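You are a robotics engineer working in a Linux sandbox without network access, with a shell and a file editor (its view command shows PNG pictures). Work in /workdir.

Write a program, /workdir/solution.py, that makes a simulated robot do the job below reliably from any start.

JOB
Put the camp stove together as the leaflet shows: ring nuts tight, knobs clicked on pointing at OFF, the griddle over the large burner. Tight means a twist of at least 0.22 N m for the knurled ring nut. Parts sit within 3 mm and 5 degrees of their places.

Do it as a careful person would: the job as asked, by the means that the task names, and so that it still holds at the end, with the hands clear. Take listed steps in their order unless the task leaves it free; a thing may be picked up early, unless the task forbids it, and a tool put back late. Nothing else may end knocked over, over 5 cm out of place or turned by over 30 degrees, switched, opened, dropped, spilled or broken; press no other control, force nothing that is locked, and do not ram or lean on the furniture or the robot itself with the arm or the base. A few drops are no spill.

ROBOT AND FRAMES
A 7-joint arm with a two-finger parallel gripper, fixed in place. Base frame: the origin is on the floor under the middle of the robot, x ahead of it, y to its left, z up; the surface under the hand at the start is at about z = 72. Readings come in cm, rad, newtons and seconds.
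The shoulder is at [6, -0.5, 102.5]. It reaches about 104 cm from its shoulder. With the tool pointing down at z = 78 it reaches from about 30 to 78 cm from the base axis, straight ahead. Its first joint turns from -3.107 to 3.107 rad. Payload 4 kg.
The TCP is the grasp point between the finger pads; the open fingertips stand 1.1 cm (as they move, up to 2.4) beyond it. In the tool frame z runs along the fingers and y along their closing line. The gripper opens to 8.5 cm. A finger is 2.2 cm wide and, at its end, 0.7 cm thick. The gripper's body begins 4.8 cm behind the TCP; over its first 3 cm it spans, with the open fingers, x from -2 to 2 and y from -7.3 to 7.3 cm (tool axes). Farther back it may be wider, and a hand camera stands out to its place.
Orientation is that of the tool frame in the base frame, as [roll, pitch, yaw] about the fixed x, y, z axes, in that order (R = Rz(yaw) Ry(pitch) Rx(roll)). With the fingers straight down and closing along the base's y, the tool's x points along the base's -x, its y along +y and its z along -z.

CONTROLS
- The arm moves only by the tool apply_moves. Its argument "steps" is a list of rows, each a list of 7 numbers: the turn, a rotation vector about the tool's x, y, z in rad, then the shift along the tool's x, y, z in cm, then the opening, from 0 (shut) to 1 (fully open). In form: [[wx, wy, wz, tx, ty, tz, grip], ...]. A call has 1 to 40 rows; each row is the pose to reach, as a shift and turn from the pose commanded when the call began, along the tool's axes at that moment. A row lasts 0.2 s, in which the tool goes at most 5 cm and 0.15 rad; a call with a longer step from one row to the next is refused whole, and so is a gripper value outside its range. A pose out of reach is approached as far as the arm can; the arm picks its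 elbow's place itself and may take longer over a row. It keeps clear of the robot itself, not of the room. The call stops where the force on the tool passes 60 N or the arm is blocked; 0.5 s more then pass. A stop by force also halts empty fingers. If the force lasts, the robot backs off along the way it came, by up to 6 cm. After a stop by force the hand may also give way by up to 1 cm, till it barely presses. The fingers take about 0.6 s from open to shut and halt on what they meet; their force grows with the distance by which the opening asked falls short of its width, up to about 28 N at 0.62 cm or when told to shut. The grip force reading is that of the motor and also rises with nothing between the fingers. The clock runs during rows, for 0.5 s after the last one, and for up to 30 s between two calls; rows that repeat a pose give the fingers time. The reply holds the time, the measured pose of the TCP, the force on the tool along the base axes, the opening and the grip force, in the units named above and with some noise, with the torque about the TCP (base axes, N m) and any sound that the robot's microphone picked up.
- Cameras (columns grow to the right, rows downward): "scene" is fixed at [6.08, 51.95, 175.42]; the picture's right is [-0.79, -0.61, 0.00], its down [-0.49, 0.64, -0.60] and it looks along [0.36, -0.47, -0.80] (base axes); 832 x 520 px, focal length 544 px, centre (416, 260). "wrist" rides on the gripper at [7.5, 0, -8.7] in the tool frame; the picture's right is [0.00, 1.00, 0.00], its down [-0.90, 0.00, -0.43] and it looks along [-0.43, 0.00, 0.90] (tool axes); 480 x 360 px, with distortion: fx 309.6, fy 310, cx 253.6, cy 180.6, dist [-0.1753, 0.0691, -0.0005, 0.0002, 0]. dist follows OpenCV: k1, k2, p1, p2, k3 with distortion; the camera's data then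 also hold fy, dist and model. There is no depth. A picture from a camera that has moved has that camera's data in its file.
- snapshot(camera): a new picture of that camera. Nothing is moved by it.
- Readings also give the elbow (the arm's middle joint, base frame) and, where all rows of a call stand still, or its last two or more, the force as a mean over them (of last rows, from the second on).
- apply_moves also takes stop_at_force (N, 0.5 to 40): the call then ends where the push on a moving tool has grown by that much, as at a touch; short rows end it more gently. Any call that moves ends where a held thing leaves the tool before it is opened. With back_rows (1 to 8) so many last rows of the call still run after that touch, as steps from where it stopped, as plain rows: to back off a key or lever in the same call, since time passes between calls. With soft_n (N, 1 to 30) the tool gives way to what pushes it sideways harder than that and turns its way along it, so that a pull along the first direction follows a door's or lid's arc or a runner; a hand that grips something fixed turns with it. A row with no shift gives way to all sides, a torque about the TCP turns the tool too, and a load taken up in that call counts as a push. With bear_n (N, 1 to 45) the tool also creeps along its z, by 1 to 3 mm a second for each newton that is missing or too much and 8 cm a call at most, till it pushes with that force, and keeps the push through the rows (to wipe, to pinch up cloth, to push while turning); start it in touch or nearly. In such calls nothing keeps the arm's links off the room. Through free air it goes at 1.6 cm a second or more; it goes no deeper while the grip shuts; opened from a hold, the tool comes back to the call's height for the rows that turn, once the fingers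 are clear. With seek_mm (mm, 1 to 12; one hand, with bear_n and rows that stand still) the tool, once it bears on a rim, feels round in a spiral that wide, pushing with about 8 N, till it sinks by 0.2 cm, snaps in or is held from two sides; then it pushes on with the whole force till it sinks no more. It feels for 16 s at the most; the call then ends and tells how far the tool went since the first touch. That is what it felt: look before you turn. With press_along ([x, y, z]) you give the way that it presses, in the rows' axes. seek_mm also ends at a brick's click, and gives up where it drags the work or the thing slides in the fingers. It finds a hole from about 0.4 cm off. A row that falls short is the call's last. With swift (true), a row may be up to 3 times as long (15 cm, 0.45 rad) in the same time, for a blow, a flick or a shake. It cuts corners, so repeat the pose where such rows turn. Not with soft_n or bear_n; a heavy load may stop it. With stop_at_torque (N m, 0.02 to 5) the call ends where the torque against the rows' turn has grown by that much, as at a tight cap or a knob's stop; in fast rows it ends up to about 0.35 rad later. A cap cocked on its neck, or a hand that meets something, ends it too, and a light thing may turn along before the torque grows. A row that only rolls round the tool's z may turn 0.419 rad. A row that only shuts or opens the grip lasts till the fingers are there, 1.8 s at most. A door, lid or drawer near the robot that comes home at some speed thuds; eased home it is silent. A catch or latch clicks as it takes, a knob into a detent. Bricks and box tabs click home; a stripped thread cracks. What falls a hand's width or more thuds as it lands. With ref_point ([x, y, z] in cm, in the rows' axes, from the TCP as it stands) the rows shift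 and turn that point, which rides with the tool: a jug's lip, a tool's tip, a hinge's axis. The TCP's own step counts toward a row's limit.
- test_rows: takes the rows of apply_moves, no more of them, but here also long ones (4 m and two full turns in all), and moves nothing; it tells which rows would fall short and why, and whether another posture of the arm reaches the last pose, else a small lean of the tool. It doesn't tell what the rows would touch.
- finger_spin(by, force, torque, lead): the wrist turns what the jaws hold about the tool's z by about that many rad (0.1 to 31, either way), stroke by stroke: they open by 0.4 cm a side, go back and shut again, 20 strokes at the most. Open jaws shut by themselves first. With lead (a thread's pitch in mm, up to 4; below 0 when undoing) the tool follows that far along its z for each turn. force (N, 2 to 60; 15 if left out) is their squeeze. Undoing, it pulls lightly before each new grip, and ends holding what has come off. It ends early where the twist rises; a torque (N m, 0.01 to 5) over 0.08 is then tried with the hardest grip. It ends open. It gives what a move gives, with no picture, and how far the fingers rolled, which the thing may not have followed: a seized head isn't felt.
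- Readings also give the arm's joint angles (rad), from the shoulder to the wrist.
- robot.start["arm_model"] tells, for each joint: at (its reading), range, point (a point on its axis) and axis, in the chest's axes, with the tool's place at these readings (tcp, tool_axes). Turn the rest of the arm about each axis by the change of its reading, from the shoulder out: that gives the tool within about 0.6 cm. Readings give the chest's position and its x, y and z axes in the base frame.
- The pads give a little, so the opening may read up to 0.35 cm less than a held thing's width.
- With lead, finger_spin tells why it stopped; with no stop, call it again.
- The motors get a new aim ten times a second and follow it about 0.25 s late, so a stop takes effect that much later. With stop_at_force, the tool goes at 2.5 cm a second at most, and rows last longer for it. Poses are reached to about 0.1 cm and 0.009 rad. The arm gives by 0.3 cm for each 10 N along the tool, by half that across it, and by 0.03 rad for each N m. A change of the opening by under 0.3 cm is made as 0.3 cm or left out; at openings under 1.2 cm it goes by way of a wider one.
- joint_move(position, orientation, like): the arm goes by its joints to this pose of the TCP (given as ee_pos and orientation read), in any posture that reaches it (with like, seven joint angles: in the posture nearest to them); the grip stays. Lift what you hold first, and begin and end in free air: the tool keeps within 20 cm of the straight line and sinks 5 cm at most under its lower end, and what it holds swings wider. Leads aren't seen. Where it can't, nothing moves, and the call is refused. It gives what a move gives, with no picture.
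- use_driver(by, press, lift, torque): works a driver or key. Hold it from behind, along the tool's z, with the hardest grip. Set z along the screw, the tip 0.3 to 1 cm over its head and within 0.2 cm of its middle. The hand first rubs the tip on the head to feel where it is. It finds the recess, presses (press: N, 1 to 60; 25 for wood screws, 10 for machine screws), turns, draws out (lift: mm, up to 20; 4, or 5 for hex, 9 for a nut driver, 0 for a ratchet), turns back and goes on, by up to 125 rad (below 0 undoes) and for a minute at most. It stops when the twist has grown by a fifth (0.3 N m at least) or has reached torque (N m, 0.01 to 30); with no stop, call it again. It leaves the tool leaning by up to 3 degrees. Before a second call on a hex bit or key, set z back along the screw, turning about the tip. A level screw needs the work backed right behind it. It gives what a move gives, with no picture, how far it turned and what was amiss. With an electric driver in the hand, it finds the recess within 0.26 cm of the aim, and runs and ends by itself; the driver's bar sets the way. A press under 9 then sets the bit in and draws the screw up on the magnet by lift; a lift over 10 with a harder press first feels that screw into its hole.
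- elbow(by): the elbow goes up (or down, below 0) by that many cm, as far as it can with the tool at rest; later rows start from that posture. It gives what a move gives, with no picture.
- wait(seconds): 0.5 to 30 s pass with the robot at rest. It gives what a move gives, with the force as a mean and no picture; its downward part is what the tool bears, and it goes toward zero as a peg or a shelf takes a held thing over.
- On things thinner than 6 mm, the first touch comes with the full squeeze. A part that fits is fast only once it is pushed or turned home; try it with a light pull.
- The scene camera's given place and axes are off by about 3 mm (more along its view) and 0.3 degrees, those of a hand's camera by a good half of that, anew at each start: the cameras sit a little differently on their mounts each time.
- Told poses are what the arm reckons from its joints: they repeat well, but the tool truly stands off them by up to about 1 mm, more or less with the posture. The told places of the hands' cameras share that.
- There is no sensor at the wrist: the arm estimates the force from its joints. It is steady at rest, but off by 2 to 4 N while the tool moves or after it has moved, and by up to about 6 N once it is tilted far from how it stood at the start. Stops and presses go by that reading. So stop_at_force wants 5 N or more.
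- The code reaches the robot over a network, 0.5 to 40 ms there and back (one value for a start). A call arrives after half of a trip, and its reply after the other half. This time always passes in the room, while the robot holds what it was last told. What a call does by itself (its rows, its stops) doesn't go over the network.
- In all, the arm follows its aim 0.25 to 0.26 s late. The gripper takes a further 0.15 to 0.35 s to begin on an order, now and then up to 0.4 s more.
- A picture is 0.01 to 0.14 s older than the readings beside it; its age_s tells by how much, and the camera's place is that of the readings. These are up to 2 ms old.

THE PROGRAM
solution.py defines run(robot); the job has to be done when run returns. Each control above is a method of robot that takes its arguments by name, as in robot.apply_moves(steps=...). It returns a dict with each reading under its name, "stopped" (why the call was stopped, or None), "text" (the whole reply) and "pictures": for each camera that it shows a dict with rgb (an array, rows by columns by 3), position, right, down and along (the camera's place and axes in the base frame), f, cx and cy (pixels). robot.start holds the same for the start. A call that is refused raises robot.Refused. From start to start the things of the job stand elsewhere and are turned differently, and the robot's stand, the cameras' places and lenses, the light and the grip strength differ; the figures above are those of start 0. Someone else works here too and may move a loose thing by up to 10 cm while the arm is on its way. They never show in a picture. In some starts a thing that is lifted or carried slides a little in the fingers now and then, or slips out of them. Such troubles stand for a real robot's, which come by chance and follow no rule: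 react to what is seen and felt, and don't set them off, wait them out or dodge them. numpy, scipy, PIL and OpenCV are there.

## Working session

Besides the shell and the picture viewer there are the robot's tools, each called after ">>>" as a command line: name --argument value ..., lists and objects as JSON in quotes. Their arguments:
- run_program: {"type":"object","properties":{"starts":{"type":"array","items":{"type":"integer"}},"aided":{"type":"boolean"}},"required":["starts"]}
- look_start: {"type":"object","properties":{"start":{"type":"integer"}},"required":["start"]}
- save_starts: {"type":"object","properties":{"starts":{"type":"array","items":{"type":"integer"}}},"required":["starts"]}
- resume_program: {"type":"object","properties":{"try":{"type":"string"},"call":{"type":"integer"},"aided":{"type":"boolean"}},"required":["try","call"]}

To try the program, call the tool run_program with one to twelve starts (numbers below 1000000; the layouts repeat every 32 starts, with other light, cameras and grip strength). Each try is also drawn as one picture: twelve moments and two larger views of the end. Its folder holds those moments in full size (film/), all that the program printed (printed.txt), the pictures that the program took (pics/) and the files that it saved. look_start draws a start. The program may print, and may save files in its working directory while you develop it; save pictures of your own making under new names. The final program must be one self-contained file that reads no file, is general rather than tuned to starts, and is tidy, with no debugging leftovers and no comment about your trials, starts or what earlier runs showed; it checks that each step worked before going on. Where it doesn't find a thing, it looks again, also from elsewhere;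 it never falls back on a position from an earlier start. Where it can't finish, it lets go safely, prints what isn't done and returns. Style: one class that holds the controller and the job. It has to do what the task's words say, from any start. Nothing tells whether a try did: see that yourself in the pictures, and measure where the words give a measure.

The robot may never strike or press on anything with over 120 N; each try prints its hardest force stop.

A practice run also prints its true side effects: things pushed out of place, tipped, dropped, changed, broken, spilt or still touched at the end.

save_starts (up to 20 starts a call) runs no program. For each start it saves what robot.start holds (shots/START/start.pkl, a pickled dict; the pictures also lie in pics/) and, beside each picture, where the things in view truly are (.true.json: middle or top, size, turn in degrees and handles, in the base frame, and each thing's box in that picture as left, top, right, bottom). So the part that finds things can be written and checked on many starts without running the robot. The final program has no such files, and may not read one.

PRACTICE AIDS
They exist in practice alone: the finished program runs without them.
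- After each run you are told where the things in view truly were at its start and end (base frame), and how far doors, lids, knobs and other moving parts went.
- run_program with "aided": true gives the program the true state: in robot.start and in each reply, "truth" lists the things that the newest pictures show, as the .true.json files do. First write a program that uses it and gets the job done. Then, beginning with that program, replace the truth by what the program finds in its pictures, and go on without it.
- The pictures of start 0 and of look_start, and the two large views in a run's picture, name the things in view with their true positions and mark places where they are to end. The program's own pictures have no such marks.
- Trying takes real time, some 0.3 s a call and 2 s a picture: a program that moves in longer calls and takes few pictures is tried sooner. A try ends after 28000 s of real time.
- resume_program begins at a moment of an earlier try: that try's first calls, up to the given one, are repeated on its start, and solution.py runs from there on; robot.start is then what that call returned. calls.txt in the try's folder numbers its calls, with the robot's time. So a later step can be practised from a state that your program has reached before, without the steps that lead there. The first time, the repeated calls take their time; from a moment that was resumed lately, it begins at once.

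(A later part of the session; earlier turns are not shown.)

```bash
cd /workdir; cat src/40_space.py src/45_steps.py
```

```text
# ------------------------------------------------------------------ reach and paths

SHOULDER = np.array([6.0, 0.0, 102.5])
UPPER_ARM, FOREARM, WRIST_TO_TCP = 42.08, 31.43, 30.95
LONGEST_SPAN, MOST_BEND, MOST_ROLL = 72.3, 1.95, 2.45


def tool_pose(yaw, pitch=0.0, lean=0.0):
    """Fingers down, the camera's side toward yaw; pitch swings the tips to that side, lean across it."""
    return turn(z=yaw) @ turn(y=-pitch) @ turn(x=PI + lean)


def camera_pose(distance, slant, bearing, spin=0.0):
    """The tool pose whose camera looks at the origin, slanted toward a bearing and spun about its gaze."""
    eye = turn(z=bearing) @ turn(y=slant) @ turn(z=spin) @ shift(z=distance)
    return eye @ tool_pose(0.0, CAMERA_SLANT) @ shift(*-CAMERA_IN_HAND)


def azimuth_of(points):
    return np.arctan2(points[..., 1] - SHOULDER[1], points[..., 0] - SHOULDER[0])


def around_arm(radius, azimuth, z):
    return np.array([SHOULDER[0] + radius * math.cos(azimuth), SHOULDER[1] + radius * math.sin(azimuth), z])


def wrist_of(poses):
    """The wrist's place relative to the shoulder."""
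    return poses[..., :3, 3] - WRIST_TO_TCP * poses[..., :3, 2] - SHOULDER


def roll_of(poses):
    """The tool's yaw relative to the direction in which the arm reaches out."""
    yaw = np.arctan2(poses[..., 1, 0] + poses[..., 0, 1], poses[..., 0, 0] - poses[..., 1, 1])
    return wrap(yaw - azimuth_of(poses[..., :3, 3]))


def reach_margin(poses):
    """Roughly how many cm the tool poses lie inside the arm's reach."""
    wrist = wrist_of(poses)
    span, outward = np.linalg.norm(wrist, axis=-1), np.hypot(wrist[..., 0], wrist[..., 1])
    fold = np.clip((FOREARM ** 2 + span ** 2 - UPPER_ARM ** 2) / (2 * FOREARM * span), -1, 1)
    rise = np.arctan2(wrist[..., 2], outward) - np.arccos(fold)
    axis = poses[..., :3, 2]
    ahead = (wrist[..., :2] * axis[..., :2]).sum(-1) / outward
    aside = np.abs(wrist[..., 0] * axis[..., 1] - wrist[..., 1] * axis[..., 0]) / outward
    along = np.cos(rise) * ahead + np.sin(rise) * axis[..., 2]
    inward = np.sin(rise) * ahead - np.cos(rise) * axis[..., 2]
    return np.min([LONGEST_SPAN - span, span - 25.0, outward - 14.0,
                   20 * (MOST_BEND - np.arccos(np.clip(along, -1, 1))),
                   20 * (inward + 0.05 - np.minimum(1.5 * aside, 0.3)),
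                   10 * (MOST_ROLL - np.abs(roll_of(poses)))], axis=0)


def within_reach(poses):
    """The poses, drawn in toward the arm where they lie too far out."""
    poses, wrist = np.array(poses), wrist_of(poses)
    outward = np.hypot(wrist[..., 0], wrist[..., 1])
    excess = np.maximum(outward - np.sqrt(np.maximum(LONGEST_SPAN ** 2 - wrist[..., 2] ** 2, 0)), 0)
    poses[..., :2, 3] -= wrist[..., :2] * (excess / outward)[..., None]
    return poses


def to_polar(pose):
    """Radius, azimuth, height and roll of a tool pose, and its lean about two axes."""
    place, roll = pose[:3, 3], roll_of(pose)
    lean = rotvec_of(turn(z=-roll - azimuth_of(place)) @ pose @ turn(x=PI))
    return np.array([np.hypot(*(place - SHOULDER)[:2]), azimuth_of(place), place[2], roll, *lean[:2]])


def swing(start, end):
    """The path between two polar poses, as a function of shares from 0 to 1."""
    def path(shares):
        return within_reach(np.array([
            standing(*around_arm(radius, azimuth, z), azimuth + roll) @ turn(lean_x, lean_y) @ turn(x=PI)
            for radius, azimuth, z, roll, lean_x, lean_y in start + np.outer(shares, end - start)]))
    return path


def straight(start, end):
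    """The straight path between two poses, as a function of shares from 0 to 1."""
    move = inverse(start) @ end
    step = np.r_[move[:3, 3], rotvec_of(move)]
    return lambda shares: np.array([start @ nudge(share * step) for share in shares])


def paced(path, stride):
    """Poses along a path, one for each row of a move, with a gentle start and stop."""
    shares = np.linspace(0, 1, 41)
    poses = path(shares)
    moves = inverse(poses[:-1]) @ poses[1:]
    rows = np.maximum(np.linalg.norm(moves[:, :3, 3], axis=1) / stride,
                      Rotation.from_matrix(moves[:, :3, :3]).magnitude() / 0.135)
    rows = np.r_[0, np.cumsum(rows + 1e-9)]
    speeds = np.zeros(0)
    while speeds.sum() < rows[-1]:
        count = np.arange(len(speeds) + 1) + 1
        speeds = np.minimum(np.minimum(count, count[::-1]) / 3, 1)
    return path(np.interp(np.cumsum(speeds) / speeds.sum() * rows[-1], rows, shares))


# ------------------------------------------------------------------ clearance
# Obstacles are boxes and tubes; the hand and what it holds are sets of spheres.

def box(pose, half_x, half_y, bottom, top):
    return SimpleNamespace(pose=pose @ shift(z=(bottom + top) / 2), half=(half_x, half_y, (top - bottom) / 2))


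def tube(pose, outer, top, inner=None):
    """An upright tube; without an inner radius it is solid."""
    middle = 0.0 if inner is None else (inner + outer) / 2
    return SimpleNamespace(pose=pose @ shift(z=top / 2), middle=middle, half=(outer - middle, top / 2))


def solids_of(kind, pose):
    if kind.family == 'shield':
        return [box(pose, kind.radius, 0.4, 0.0, kind.height)]
    if kind is BOWL:
        return [tube(pose, kind.radius, kind.height, 3.7), tube(pose, 3.8, 0.3)]
    if kind is SUPPORT:
        prongs = [box(pose @ turn(z=k * PI / 2) @ shift(4.15), 1.05, 0.25, 0.0, kind.height) for k in range(4)]
        return [tube(pose, kind.radius, 1.55, 4.45), *prongs]
    if kind is GRIDDLE:
        ears = [box(pose @ shift(x), 0.3, 1.6, 0.0, kind.height) for x in (-5.2, 5.2)]
        return [tube(pose, kind.radius, 1.1), *ears]
    return [tube(pose, kind.radius, kind.height)]


def deck_solids(stove):
    """The shield channels and the spindles."""
    return [box(stove @ shift(y=8.7), 13.1, 0.7, 0.0, 1.8),
            *(box(stove @ shift(x, 1.9), 0.7, 6.1, 0.0, 1.8) for x in (-14.0, 14.0)),
            *(tube(stove @ shift(*at), 0.7, 1.4) for at in SPINDLES)]


def near(solids, pose):
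    """The solids that a hand working at the pose could touch."""
    return [solid for solid in solids if apart(solid.pose, pose) < 30 + max(solid.half)]


def overlap(part, other):
    return apart(part.pose, other.pose) < 0.7 * (part.kind.radius + other.kind.radius)


def hand_spheres(width):
    """Rows of x, y, z and radius in the tool frame."""
    tip, gap = fingertip(width), width / 2
    half = []
    for depth in (0.4, 1.1, 1.9, 2.7, 3.5):
        radius = 0.38 + 0.09 * depth
        half += [(side * (1.1 - radius), gap + radius, tip - depth, radius) for side in (-1, 0, 1)]
    fold = 0.8 - 0.094 * width
    knuckle = np.array([gap + 2.1, tip - 6.0])
    crank = np.array([2.7 + 3.15 * math.cos(fold), -9.2 + 3.15 * math.sin(fold)])
    for x in (-0.6, 0.6):
        half += [(x, gap + 1.3, tip - 4.6, 1.0), (x, *knuckle, 1.35), (x, 1.6, -6.4, 1.5)]
    half += [(0, *crank, 1.6), (0, *(knuckle + crank) / 2, 1.7), (0, 3.6, -6.4, 1.9),
             (0, 2.4, -8.6, 2.2), (0, 0.6, -11.0, 3.4), (5.7, 2.3, -16.3, 3.8),
             *((x, y, -8.8, 0.55) for x, y in ((-4.85, 0.4), (-4.85, 1.15), (-4.0, 1.15), (-3.1, 1.15))),
             *((-4.3, 0.6, z, 1.2) for z in (-9.7, -11.0, -12.3, -13.6))]
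    middle = [(8.3, 0, -10.0, 2.8), (0, 0, -14.0, 4.2), *((0, 0, z, 4.9) for z in (-18, -21.5, -25, -28.5, -32))]
    return np.vstack([half, np.array(half) * (1, -1, 1, 1), middle])


def part_spheres(kind, pose):
    """Points all over a part at a pose, as spheres of no size."""
    if kind.family == 'shield':
        points = np.outer(np.linspace(-kind.radius, kind.radius, 17), (1, 0, 0))
    else:
        inner = [circle(kind.radius * share, 0.0)[::4, :3] for share in (0.1, 0.5)]
        points = np.vstack([np.unique(kind.body[:, :3], axis=0)[::2], *inner])
    return np.c_[carry(pose, points), np.zeros(len(points))]


def clearance(poses, spheres, solids):
    """For each tool pose, the least distance of the spheres from the solids, up to 5 cm."""
    points = spheres[:, :3] @ np.swapaxes(poses[..., :3, :3], -1, -2) + poses[..., None, :3, 3]
    least = np.full(poses.shape[:-2], 5.0)
    for solid in solids:
        local = np.abs(carry(inverse(solid.pose), points))
        if len(solid.half) == 2:
            local = np.stack([np.abs(np.hypot(local[..., 0], local[..., 1]) - solid.middle), local[..., 2]], -1)
        beyond = local - solid.half
        distance = np.linalg.norm(np.maximum(beyond, 0), axis=-1) + np.minimum(beyond.max(-1), 0)
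        least = np.minimum(least, (distance - spheres[:, 3]).min(-1))
    return least


def backed(poses, distances):
    """Each tool pose drawn back along its own axis by each of the distances."""
    return within_reach(poses[..., None, :, :] @ np.array([shift(z=-d) for d in distances]))


def lifted(poses, heights):
    """Each tool pose raised by each of the heights."""
    return within_reach(np.array([shift(z=h) for h in heights]) @ poses[..., None, :, :])


def lowest(poses, spheres):
    """For each tool pose, the height of the spheres' lowest point."""
    return (poses[..., 2, :3] @ spheres[:, :3].T - spheres[:, 3]).min(-1) + poses[..., 2, 3]


def pose_costs(poses, opening, solids, floor):
    """How awkward it is to reach, and to leave, each tool pose; infinite where it can't be done."""
    margin, hand = reach_margin(poses), hand_spheres(opening)
    costs = np.full(len(poses), np.inf)
    usable = (margin >= 0) & (lowest(poses, hand) > floor)
    if usable.any():
        ways = np.concatenate([backed(poses[usable], (0, 1.5, 3.5, 6, 9)), lifted(poses[usable], (3, 7, 11))], 1)
        room = clearance(ways, hand, solids).min(1)
        costs[usable] = np.where(room > 0.25, 3 * np.maximum(1.6 - room, 0) ** 2, np.inf)
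    return costs + 0.05 * np.maximum(3 - margin, 0) ** 2 + 0.05 * roll_of(poses) ** 2


# ------------------------------------------------------------------ grasps and steps

ALL_YAWS = np.arange(24) * PI / 12
LOWEST_TIP = 0.17
NUT_TRAVEL = 0.9
BOWL_SLOPE = math.radians(21.5)
PITCHES = np.radians((0, -16, -8, 8, 15, 21, 26, 31, 36, 42))
# For the parts that are held across: the height to which the pads reach down, and the middle of the wall.
WALLS = {'nut': (0.33, 0.55), 'cup': (1.4, 1.9), 'ring': (0.65, 1.05), 'top': (0.55, 0.85), 'knob': (0.7, 1.1)}


def grasp_of(pinch, depth, width, opening, yaw, pitch=0.0, lean=0.0, slide=0.0):
    """A grasp whose pads meet at a point of the part, their tips reaching by depth beyond it."""
    pose = shift(*pinch) @ tool_pose(yaw, pitch, lean) @ shift(slide, 0.0, depth - fingertip(width))
    return SimpleNamespace(pose=pose, held=inverse(pose), width=width, opening=opening, cost=2.5 * abs(pitch))


def tip_grasp(pinch, spare, width, opening, yaw, pitch):
    """A grasp whose fingertips end at a point of the part, their lower corners at most spare below it."""
    slide = max(1.1 - spare / (abs(math.sin(pitch)) + 1e-6), 0.0)
    return grasp_of(pinch, 0.0, width, opening, yaw, pitch, slide=math.copysign(slide, pitch))


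def rim_grasps():
    """Pinches of a drip bowl's sloping wall; pads that lean otherwise than the wall tip the bowl into line."""
    grasps = []
    for yaw, side, pitch, excess in itertools.product(
            np.arange(48) * PI / 24, (-1, 1), np.radians((0, -6, 6, 12, 18, 24, 30)), (0.0, 0.11, -0.11, -0.2)):
        pinch = carry(turn(z=yaw), np.array([1.1 * math.sin(pitch), side * 4.04, 1.02 + abs(math.sin(pitch))]))
        grasp = grasp_of(pinch, 0.5, 0.35, 1.3, yaw, pitch, -side * (BOWL_SLOPE + excess))
        grasp.held = grasp_of(pinch, 0.5, 0.35, 1.3, yaw, pitch, -side * BOWL_SLOPE).held
        grasp.cost += 4 * abs(pitch) + 15 * abs(excess)
        grasps.append(grasp)
    return grasps


def shield_grasps(kind):
    """Pinches of a shield's top edge; pads that lean tip the shield about its foot, into line."""
    opening, most = (3.0, 4) if kind is SHORT_SHIELD else (4.4, 8)
    grasps = []
    for yaw, lean in itertools.product((0, PI), np.radians(np.arange(-most, most + 1))):
        grasp = grasp_of((0.0, 0.0, 9.1), 0.9, 0.22, opening, yaw)
        grasp.pose = shift(z=1.0) @ turn(x=lean) @ shift(z=-1.0) @ grasp.pose
        grasp.cost = 30 * abs(lean)
        grasps.append(grasp)
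    return grasps


def prong_grasps():
    """Pinches of a pan support's prong: across its head, or by its flat sides, between which it sags."""
    grasps = []
    for yaw, pitch in itertools.product(ALL_YAWS[::6], np.radians(np.arange(-8, 57, 4))):
        pinch = carry(turn(z=yaw), np.array([-4.13, 0.0, 5.9]))
        grasps += [tip_grasp(pinch, 0.1, 2.05, 3.4, yaw + side, pitch) for side in (-PI / 2, PI / 2)]
        for skew in np.radians((0, -10, 10, -20, 20)):
            grasp = grasp_of(pinch - 0.4 * UP, 0.0, 0.45, 3.4, yaw + skew, pitch)
            grasp.held = grasp_of(pinch - 0.4 * UP, 0.0, 0.45, 3.4, yaw, pitch).held
            grasp.cost += 2.0 + 5 * abs(skew)
            grasps.append(grasp)
    return grasps


def ear_grasps():
    """Pinches of the griddle's ears."""
    return [grasp_of((x, 0.0, 1.25 + 1.1 * abs(math.sin(pitch))), 0.0, 0.4, 2.0, yaw, pitch)
            for x in (-5.18, 5.18) for yaw in (-PI / 2, PI / 2) for pitch in PITCHES]


def wall_grasps(kind, tilt):
    """Grasps across the round wall of a small part in any posture; one on its side also offers its faces."""
    low, middle = WALLS[kind.family]
    width, opening = 2.92 if kind is KNOB else 2 * kind.radius, 2 * kind.radius + 1.4
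    if 0.7 < tilt < PI - 0.7:
        by_faces = [grasp_of((0.0, 0.0, kind.height / 2), 0.7, kind.height, opening, yaw, 0.0, lean)
                    for yaw in ALL_YAWS for lean in (-PI / 2, PI / 2)]
        for grasp in by_faces:
            grasp.cost = 12.0
        return by_faces + [grasp_of((0.0, 0.0, middle), 0.7, width, opening, yaw, pitch)
                           for yaw in ALL_YAWS for pitch in np.radians(np.arange(-120, 121, 8))]
    frame, pitches = np.eye(4), PITCHES
    if tilt > PI / 2:
        frame, pitches, low = shift(z=kind.height) @ turn(x=PI), np.radians(np.arange(-48, 81, 4)), 0.33
    grasps = []
    for yaw, pitch in itertools.product(ALL_YAWS, pitches):
        grasp = tip_grasp((0.0, 0.0, low), low - LOWEST_TIP, width, opening, yaw, pitch)
        grasp.pose = frame @ grasp.pose
        grasp.held, grasp.cost = inverse(grasp.pose), 2.5 * (PI - tilt_of(grasp.pose))
        grasps.append(grasp)
    return grasps


def grasps_for(part):
    """All the ways to hold a part, as tool poses in its frame."""
    if part.kind.family in WALLS:
        return wall_grasps(part.kind, tilt_of(part.pose))
    if part.kind.family == 'shield':
        return shield_grasps(part.kind)
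    return {'bowl': rim_grasps, 'support': prong_grasps, 'griddle': ear_grasps}[part.kind.family]()


def step_of(kind, at, height, hover, guide=None, yaws=ALL_YAWS, force=6.0, slack=0.3, play=0.0):
    """One part's place on the stove.

    It is lowered from hover cm above that place till it presses with the force, and has gone in
    if that is within slack; guide is the outline, about the deck under it, of what it goes onto.
    Where that stands off its own place, the part is set nearer to the right place by the play.
    """
    return SimpleNamespace(kind=kind, seat=shift(*at, height), hover=hover, yaws=yaws, force=force, slack=slack,
                           play=play, guide=None if guide is None else placed(shift(z=-height), guide))


def leaflet_steps():
    post, washer = circle(0.6, 2.9), circle(0.7, 0.3)
    burners = list(zip(POSTS, CUPS, RINGS, TOPS))
    return [
        *(step_of(BOWL, at, 0.0, 3.6, post) for at in POSTS),
        *(step_of(NUT, at, 0.3, 3.3, post, slack=NUT_TRAVEL + 0.3) for at in POSTS),
        *(step_of(cup, at, 1.55, 2.2, post) for at, cup, _, _ in burners),
        *(step_of(ring, at, 3.45, 1.6, placed(shift(z=1.55), cup.rounds), play=0.07) for at, cup, ring, _ in burners),
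        *(step_of(top, at, 4.38, 1.6, placed(shift(z=3.45), ring.rounds), play=0.07) for at, _, ring, top in burners),
        *(step_of(SUPPORT, at, 0.0, 3.0, BOWL.rounds, ALL_YAWS[3::6]) for at in POSTS),
        *(step_of(KNOB, at, 0.3, 2.0, washer, [PI / 2], slack=0.85) for at in SPINDLES),
        step_of(GRIDDLE, POSTS[0], 5.9, 1.8, None, [-PI / 2, PI / 2]),
        *(step_of(SHORT_SHIELD, (x, 1.9), 0.0, 2.7, None, [-PI / 2, PI / 2], 12.0, SLOT_DEPTH - 0.5) for x in (-14.0, 14.0)),
        step_of(LONG_SHIELD, (0.0, 8.7), 0.0, 2.7, None, [0.0, PI], 12.0, SLOT_DEPTH - 0.5)]
```

```bash
cd /workdir; sed -n 1,400p src/50_job.py
```

```text
# ------------------------------------------------------------------ the job

STOVE_MARKS = np.vstack([STOVE_POSTS, STOVE_WASHERS, STOVE_ARROWS])
STOVE_OUTLINE = np.vstack([STOVE_BODY, STOVE_MARKS])
STOVE_SHELL = np.vstack([STOVE_BODY, STOVE_ARROWS])
MOUNT_SPREAD = (0.2, 0.2, 0.35, 0.006, 0.006, 0.006)
SEARCH_OFFSETS = (0, 0), (0, 0), (0.18, 0), (-0.18, 0), (0, 0.15), (0, -0.15), (0.4, 0), (-0.4, 0)
STRAY_VIEWS = (0.0, 0.0), (0.45, -1.6), (0.35, PI), (0.45, 1.6)
ATTEMPTS = 12
CLEAR_Z = TABLE_Z + 28.0
MOST_SAG = 0.35
NUT_TORQUE, NUT_LEAD = 0.33, 1.5


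def straightened(pose):
    """A leaning shield's pose, set upright about its middle."""
    return standing(*carry(pose, 5 * UP)[:2], pose[2, 3], yaw_of(pose))


def settled(sightings):
    """One part for each place that has sightings: of the kind that they favour, the surest first."""
    parts, left = [], sorted(sightings, key=lambda part: -part.weight)
    while left:
        here = [part for part in left if overlap(part, left[0])]
        left = [part for part in left if not overlap(part, left[0])]
        votes = [sum(other.weight for other in here if other.kind is part.kind) for part in here]
        parts.append((max(votes), here[int(np.argmax(votes))]))
    return [part for _, part in sorted(parts, key=lambda entry: -entry[0])]


def in_place(step, seat, pose):
    """Whether a part at a pose is as it should be on its seat; a shield may lean in its channel."""
    if step.kind.family == 'shield':
        return np.all(np.abs((inverse(pose) @ seat)[:2, 3]) < (0.24, 0.8))
    change = inverse(seat) @ pose
    twist = np.abs(wrap(yaw_of(change) - np.array(step.yaws))).min() if step.kind.symmetry else 0.0
    return np.linalg.norm(change[:3, 3]) < 0.25 and max(tilt_of(change), twist) < 0.075


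class StoveAssembler:
    """Drives the arm, keeps track of what stands where, and works through the leaflet."""

    def __init__(self, robot):
        self.robot = robot
        self.mount = np.eye(4)
        self.stove = self.table = self.table_colour = self.rack = self.leaflet = None
        self.sightings, self.hints, self.fitted, self.failed = [], [], [], []
        self.shields = [SimpleNamespace(kind=kind, slot=slot, pose=None) for kind, slot in RACK_SLOTS]
        self.held = self.lost = self.stray = None
        self.read(robot.start)
        self.aim, self.opening = self.tool, FULL_OPENING

    # -------------------------------------------------------------- the arm

    def read(self, reply):
        self.tool = shift(*reply['ee_pos'])
        self.tool[:3, :3] = Rotation.from_euler('xyz', reply['orientation']).as_matrix()
        self.width, self.joints = reply['width'], reply['joint angles']
        return reply

    def send(self, poses, **options):
        """Moves through the poses, one row each, and keeps track of the pose that is commanded."""
        for first in range(0, len(poses), 40):
            batch = np.array(poses[first:first + 40])
            moves = inverse(self.aim) @ batch
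            rows = np.c_[Rotation.from_matrix(moves[:, :3, :3]).as_rotvec(), moves[:, :3, 3],
                         np.full(len(moves), min(self.opening / FULL_OPENING, 1.0))]
            reply = self.read(self.robot.apply_moves(steps=rows.tolist(), **options))
            miss = inverse(batch[-1]) @ self.tool
            miss = np.r_[miss[:3, 3], rotvec_of(miss)]
            on_track = not reply['stopped'] and np.all(np.abs(miss) < (0.25, 0.25, 0.25, 0.03, 0.03, 0.03))
            self.aim = batch[-1] @ nudge(0.15 * miss) if on_track else self.tool
            if reply['stopped']:
                if 'stop_at_force' not in options or 'as much as was asked' not in reply['stopped']:
                    raise RuntimeError(f"a move was stopped: {reply['stopped']}")
                break
        return reply

    def move(self, goal, stride=3.0):
        """Goes straight to a pose; an arm that stays short of it gets its elbow raised."""
        for attempt in range(4):
            if attempt == 2:
                self.raise_elbow()
            self.send(paced(straight(self.aim, goal), stride))
            if alike(self.tool, goal, 0.25, 0.03):
                return
        raise RuntimeError('the arm fell short of a pose')

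    def raise_elbow(self):
        """The elbow drifts aside in wide turns of the hand, and the arm then reaches less."""
        self.read(self.robot.elbow(by=20.0))

    def set_jaws(self, opening):
        self.opening = opening
        self.send([self.aim])

    def spheres(self):
        """The hand and what it holds."""
        hand = np.vstack([hand_spheres(self.width), hand_spheres(max(self.opening, 0.0))])
        return hand if self.held is None else np.vstack([hand, part_spheres(self.held.kind, self.held.pose)])

    def travel(self, goal, floor=0.0):
        """Goes up, round the arm's axis at the lowest height that is clear, and down to a pose."""
        twisted = self.joints[5] < -0.4 or self.joints[3] > 2.5 or max(abs(self.joints[2]), abs(self.joints[4])) > 2.0
        if twisted and self.held is None:
            self.unwind()
        start, end = to_polar(self.aim), to_polar(goal)
        start[3] = self.joints[6] + wrap(start[3] - self.joints[6])
        spheres, solids = self.spheres(), self.solids()
        wanted = min(1.5, clearance(goal, spheres, solids) - 0.1)
        routes = []
        for z in np.arange(max(min(start[2], end[2]), floor), max(116.0, start[2], end[2], floor) + 1, 1.5):
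            over_start, over_end = start.copy(), end.copy()
            over_start[2], over_end[2] = max(z, start[2]), max(z, end[2])
            room = clearance(swing(over_start, over_end)(np.linspace(0, 1, 70)), spheres, solids).min()
            routes.append((room, [start, over_start, over_end, end]))
            if room >= wanted:
                break
        corners = max(routes, key=lambda route: route[0])[1]
        poses = [pose for a, b in zip(corners, corners[1:]) if np.abs(a - b).max() > 1e-3
                 for pose in paced(swing(a, b), 4.5 if self.held is None else 2.0)]
        if poses:
            self.send(poses)
        if abs(self.joints[2]) > 0.7:
            self.raise_elbow()
        if not alike(self.tool, goal, 0.25, 0.03):
            self.move(goal)

    def press_down(self, goal, force, beyond=0.5):
        """Lowers the tool onto a pose till it presses with a force; returns how far above it that was."""
        height = self.aim[2, 3] - goal[2, 3]
        levels = np.r_[np.arange(height - 0.3, 1.0, -0.3), np.arange(min(height - 0.15, 0.9), -beyond, -0.15), -beyond]
        reply = self.send(lifted(goal, levels), stop_at_force=force)
        return self.tool[2, 3] - goal[2, 3], reply

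    # -------------------------------------------------------------- looking

    def look(self):
        """A picture from the hand's camera, with the fingers masked out."""
        view = make_view(self.robot.snapshot(camera='wrist')['pictures']['wrist'], self.mount)
        for hull in finger_hulls(self.width):
            blank_out(view, carry(self.tool, hull))
        return view

    def look_at(self, target, distance, slant, roll, floor=0.0):
        """A picture of a point, or as near to that view as the hand has room; roll 0 looks from beyond it."""
        azimuth = azimuth_of(target)
        options = np.array(list(itertools.product((0, 5, 10, 20), (0, 0.15, 0.3, 0.5, 0.75, -0.25), wrap(ALL_YAWS))))
        poses = np.array([standing(*target, azimuth) @ turn(y=-inward) @ camera_pose(distance + more, slant, roll, spin)
                          for more, inward, spin in options])
        cramped = np.maximum(30 - np.linalg.norm(poses[:, :2, 3] - SHOULDER[:2], axis=1), 0)
        costs = np.abs(options) @ (0.12, 5.0, 0.3) + (PI - tilt_of(poses)) ** 2 + 0.03 * cramped ** 2
        spheres, solids = self.spheres(), self.solids()
        usable = (reach_margin(poses) >= 0) & (lowest(poses, spheres) > TABLE_Z + 2)
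        for index in np.argsort(costs):
            if usable[index] and clearance(poses[index], spheres, solids) > 2:
                self.travel(poses[index], floor)
                return self.look()
        raise RuntimeError('there is no room to look from')

    def views_round(self, pose):
        return [self.look_at(pose[:3, 3] + 3 * UP, 36.0, 0.35, roll) for roll in (-1.9, PI, 1.9)]

    def sweep(self, radius, roll, azimuths):
        """Pictures of the table from high up, round the arm."""
        if abs(azimuths[0] - azimuth_of(self.tool[:3, 3])) > abs(azimuths[-1] - azimuth_of(self.tool[:3, 3])):
            azimuths = azimuths[::-1]
        views = []
        for azimuth in azimuths:
            self.travel(shift(*around_arm(radius, azimuth, TABLE_Z)) @ camera_pose(50.0, 0.0, azimuth + roll), 110.0)
            views.append(self.look())
        return views

    def near_sweep(self):
        return self.sweep(52.0, PI / 2, np.radians(np.arange(-84, 85, 24)))

    def far_sweep(self, offset=0.0):
        azimuths = [a for a in np.radians(np.arange(-120, 121, 24)) + offset
                    if inside(self.table, around_arm(70.0, a, TABLE_Z)) > -4]
        return self.sweep(70.0, 0.0, azimuths)

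    def unwind(self):
        """Rises, and takes up the arm's plain posture with the elbow on top."""
        try:
            self.send(paced(straight(self.aim, lifted(self.aim, [114.0 - self.aim[2, 3]])[0]), 3.0))
        except RuntimeError:
            if self.tool[2, 3] < CLEAR_Z:
                raise
        azimuth = float(np.clip(azimuth_of(self.tool[:3, 3]), -1.4, 1.4))
        goal = shift(*around_arm(42.0, azimuth, 116.0)) @ tool_pose(azimuth, 0.4)
        with contextlib.suppress(self.robot.Refused):
            self.read(self.robot.joint_move(
                position=goal[:3, 3].tolist(), like=[azimuth, 0.0, 0.0, 1.4, 0.0, 1.3, 0.0],
                orientation=Rotation.from_matrix(goal[:3, :3]).as_euler('xyz').tolist()))
            self.aim = self.tool

    def survey(self):
        """Finds the table, the stove, the rack, the leaflet and the loose parts."""
        self.unwind()
        views = self.near_sweep()
        self.find_stove(views)
        self.table, _ = find_table(make_mosaic(views), self.stove)
        views += self.far_sweep()
        self.table, self.table_colour = find_table(make_mosaic(views), self.stove)
        self.find_rack(views)
        self.find_leaflet(views)
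        self.calibrate()
        for view in views:
            view.pose = view.told @ self.mount
            self.note_parts(view)

    def find_stove(self, views):
        """Finds the green stove, and with it the parts that are on it."""
        mosaic, before = make_mosaic(views), self.stove
        guess = find_patch(mosaic, mosaic.green, (15, 10)) @ shift(z=DECK_Z - TABLE_Z)
        outline = STOVE_SHELL if self.fitted else STOVE_OUTLINE
        self.stove = lock_on(facing_views(views, guess), outline, both_ways(guess, before), (2, 2), 0.12).pose
        for part in self.fitted:
            part.pose = self.stove @ inverse(before) @ part.pose

    def find_rack(self, views):
        """Finds the brown rack and the shields in it; the gap between the short ones tells its front."""
        mosaic = make_mosaic(views)
        free = (box_distance(mosaic.grid, self.stove, (15, 10)) > 1.5) & (inside(self.table, mosaic.grid) > 1)
        guess = find_patch(mosaic, np.clip(-greener(mosaic, self.table_colour), -0.05, 0.4) * free, (14, 4))
        views = facing_views(views, guess)
        shields = np.vstack([placed(part.slot, part.kind.outline) for part in self.shields])
        self.rack = lock_on(views, np.vstack([RACK_BLOCK, shields]), both_ways(guess, self.rack), (1.4, 1.5), 0.14).pose
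        if self.rack_is_full():
            self.rack = max(both_ways(self.rack), key=lambda way: agreement(
                views, shields[np.abs(shields[:, 0]) < 3], poses_around(way, (0, 0.6, 0.1), (1, 0.6, 0.1)), 1.0).max())
        for part in self.shields:
            part.pose = self.rack @ part.slot

    def rack_is_full(self):
        return len(self.shields) == len(RACK_SLOTS) and self.lost is None

    def find_leaflet(self, views):
        """Finds the leaflet, which stands facing the arm."""
        mosaic = make_mosaic(views)
        free = (box_distance(mosaic.grid, self.stove, (15, 10)) > 1.5) & (inside(self.table, mosaic.grid) > -12)
        free &= np.linalg.norm((mosaic.grid - SHOULDER)[..., :2], axis=2) > 30
        guess = find_patch(mosaic, np.clip(greener(mosaic, self.table_colour), 0, 0.15) * free, (21, 7))
        guess = max(both_ways(guess), key=lambda pose: pose[:2, 1] @ (pose[:2, 3] - SHOULDER[:2])) @ shift(y=-6)
        scene = make_view(self.robot.snapshot(camera='scene')['pictures']['scene'], np.eye(4))
        views = [*facing_views(views, guess, 4), scene]
        for guesses in ([guess], poses_around(guess, (0, 10, 10), (1, 10, 10), (5, 0.45, 0.45))):
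            found = lock_on(views, LEAFLET, guesses, (6, 7), 0.25)
            if found.match > 0.45:
                break
        self.leaflet = found.pose

    def calibrate(self):
        """Measures the stove's pose and the camera's true mount together, in views from all round."""
        middle, (large, small) = self.stove[:3, 3], (carry(self.stove, np.array([*at, 2.9])) for at in POSTS)
        views = [self.look_at(*aim, floor=92.0) for aim in (
            (middle, 32, 0.0, 0.0), (middle, 26, 0.3, -1.9), (large, 18, 0.45, -1.0), (middle, 23, 0.0, 0.5),
            (small, 18, 0.45, 1.2), (middle, 26, 0.3, 1.9))]
        self.stove = lock_on(views[:2], STOVE_OUTLINE, both_ways(self.stove), (1, 1), 0.04).pose
        for outline, reach in ((STOVE_OUTLINE, 6.0), (STOVE_MARKS, 4.0), (STOVE_MARKS, 2.0)):
            found = fit(views, outline, self.stove, (1, 1, 0.002, 0, 0, 0.1), reach, MOUNT_SPREAD)
            self.stove, self.mount = found.pose, self.mount @ found.mount
            for view in views:
                view.pose = view.told @ self.mount
        if found.match < 0.4:
            raise RuntimeError('the stove was not found')

    # -------------------------------------------------------------- what stands where

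    def unhidden(self, view):
        """A view with the leaflet and the loose shields masked out."""
        view = copy_of(view)
        blank_out(view, carry(self.leaflet @ LEAFLET_BOARD, corners(-21.5, 21.5, -0.5, 30.5, -1, 0)))
        for shield in self.shields:
            blank_out(view, carry(shield.pose, corners(-shield.kind.radius, shield.kind.radius, 0, 0, 0, 10)))
        return view

    def note_parts(self, view):
        """Notes the loose parts that a view shows, and returns those that stand upright."""
        view = self.unhidden(view)
        blank_out(view, carry(self.stove, corners(-15, 15, -10, 10, -5, 0)))
        found = [part for part in spot_parts(view, self.table_colour) if inside(self.table, part.pose[:3, 3]) > -2
                 and box_distance(part.pose[:3, 3], self.stove, (15, 10)) > 1
                 and box_distance(part.pose[:3, 3], self.rack, (14, 3.5)) > 1]
        upright = [part for part in found if part.upright]
        self.sightings += upright
        self.hints += [part for part in found if not part.upright]
        return upright

    def forget(self, part):
        self.sightings = [other for other in self.sightings if not overlap(part, other)]

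    def loose_parts(self):
        return settled(self.sightings)

    def solids(self, without=(), body=True):
        """Everything that the hand has to keep clear of, but for some parts and maybe the stove's body."""
        if self.leaflet is None:
            return []
        solids = [box(self.rack, 14.1, 3.6, 0.0, 2.8), *deck_solids(self.stove),
                  box(self.leaflet @ LEAFLET_BOARD @ shift(y=15.2), 21.3, 15.7, -1.0, 0.3),
                  *(tube(self.stove @ shift(*at), 1.0, 2.9) for at in POSTS)]
        if body:
            solids += [box(self.stove, 15.0, 10.0, -5.0, 0.0), box(self.stove @ shift(9.0, 10.6), 4.0, 0.6, -4.0, -1.0)]
        for part in self.loose_parts() + self.shields + self.fitted:
            if not any(part is other for other in (*without, self.held and self.held.part)):
                solids += solids_of(part.kind, part.pose)
        return solids

    def floor_under(self, pose):
        """The height of the deck or the table, whichever lies under a pose."""
        return DECK_Z if box_distance(pose[:3, 3], self.stove, (15, 10)) < 0 and pose[2, 3] > DECK_Z - 1 else TABLE_Z

    # -------------------------------------------------------------- planning

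    def placings(self, step, seat, held, opening):
        """The tool poses that put a held part at its seat, with their costs."""
        below = [part for part in self.fitted if apart(part.pose, seat) < 1 and step.kind is not SUPPORT]
        poses = np.array([seat @ turn(z=yaw) @ inverse(held) for yaw in step.yaws])
        solids = [solid for solid in self.solids(below, body=False) if apart(solid.pose, seat) > 0.5]
        margin = reach_margin(shift(z=step.hover + 0.5) @ poses)
        cramped = np.where(margin < 0, np.inf, 0.06 * np.maximum(5 - margin, 0) ** 2)
        return poses, pose_costs(poses, opening, near(solids, seat), DECK_Z - 0.25) + cramped

    def plan(self, part, step=None):
        """The grasp that suits both where the part stands and, with a step, where it goes."""
        grasps, floor = grasps_for(part), self.floor_under(part.pose)
        poses = part.pose @ np.array([grasp.pose for grasp in grasps])
        solids = [solid for solid in near(self.solids([part], body=floor < DECK_Z), part.pose)
                  if part.kind is SUPPORT or floor < DECK_Z or apart(solid.pose, part.pose) > 0.6]
        costs = pose_costs(poses, grasps[0].opening, solids, floor)
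        costs += [grasp.cost for grasp in grasps] + 0.1 * np.abs(roll_of(poses) - roll_of(self.tool))
        for failed in self.failed:
            costs += [3.0 * alike(pose, failed, 1.5, 0.35) for pose in poses]
        best, least = None, np.inf
        for index in np.argsort(costs):
            if costs[index] + 0.05 >= least:
                break
            grasp, cost = grasps[index], costs[index]
            if step is not None:
                cost += self.placings(step, self.stove @ step.seat, grasp.held, grasp.opening)[1].min()
            if cost < least:
                best, least = grasp, cost
        if best is None:
            raise RuntimeError(f'there is no way to take the {part.kind.name}')
        return best

    # -------------------------------------------------------------- finding

    def find(self, kind):
        """A loose part of a kind; looks where one was lost, and over the whole table if none is known."""
        place, self.lost, self.stray, self.hints = self.lost, None, None, []
        stray = None if place is None else self.find_stray(kind, place)
        if stray is not None:
            return stray
        for search in (self.far_sweep, self.near_sweep, lambda: self.far_sweep(0.2), list):
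            parts = [part for part in self.loose_parts() if part.kind is kind]
            if parts:
                return min(parts[:2], key=lambda part: any(apart(part.pose, pose) < 8 for pose in self.failed))
            for view in search():
                self.note_parts(view)
        hints = [hint for hint in self.hints
                 if hint.kind is kind and not any(overlap(hint, part) for part in self.loose_parts())]
        places = [*(hint.pose for hint in settled(hints)[:4]), self.stove, self.rack]
        return next(filter(None, (self.find_stray(kind, pose[:3, 3]) for pose in places)), None)

    def find_stray(self, kind, place):
        """Looks for a part that may have fallen near a place, from afar and from close by; both must agree."""
        self.opening, others = FULL_OPENING, self.loose_parts() + self.fitted
        place = np.r_[place[:2], TABLE_Z + 2]
        for distance, least in ((30.0, 0.25), (20.0, 0.3 if kind.radius < 3 else 0.42)):
            views = [self.unhidden(self.look_at(place, distance, *angles, floor=88.0)) for angles in STRAY_VIEWS]
            found = hunt(views, kind, place, self.table_colour, self.stove, others)
            if found is None or found.match < least:
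                return None
            before, place = place, (found.pose @ kind.middle)[:3, 3]
        if np.linalg.norm(place - before) > 1.5:
            return None
        pose, floor = found.pose, self.floor_under(found.pose)
        if kind is NUT and tilt_of(pose) > PI / 2:
            pose = pose @ shift(z=kind.height) @ turn(x=PI)
        level = tilt_of(pose) * kind.radius < 0.25 and abs(pose[2, 3] - floor) < 0.3
        if level:
            pose = standing(*place[:2], floor)
        if kind.symmetry and tilt_of(pose) < 0.7:
            pose = ranked(views, kind.marks, poses_around(pose, (5, PI / kind.symmetry, 0.02)))[0]
        part = SimpleNamespace(kind=kind, pose=pose, weight=10.0)
        if level and not any(overlap(part, other) for other in others):
            self.sightings.append(part)
        else:
            self.stray = part
        return part

    def find_shield(self, step):
        """The next shield: in its channel if it was left there, else in the rack, found anew in case of doubt."""
        shield, seat = self.shields[0], self.stove @ step.seat @ turn(z=step.yaws[0])
        if self.lost is not None and apart(shift(*self.lost), seat) < 3 and self.measure_shield(shield, seat):
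            return shield
        doubtful = self.rack_is_full() or self.lost is not None or self.failed
        if not doubtful and self.measure_shield(shield, shield.pose):
```

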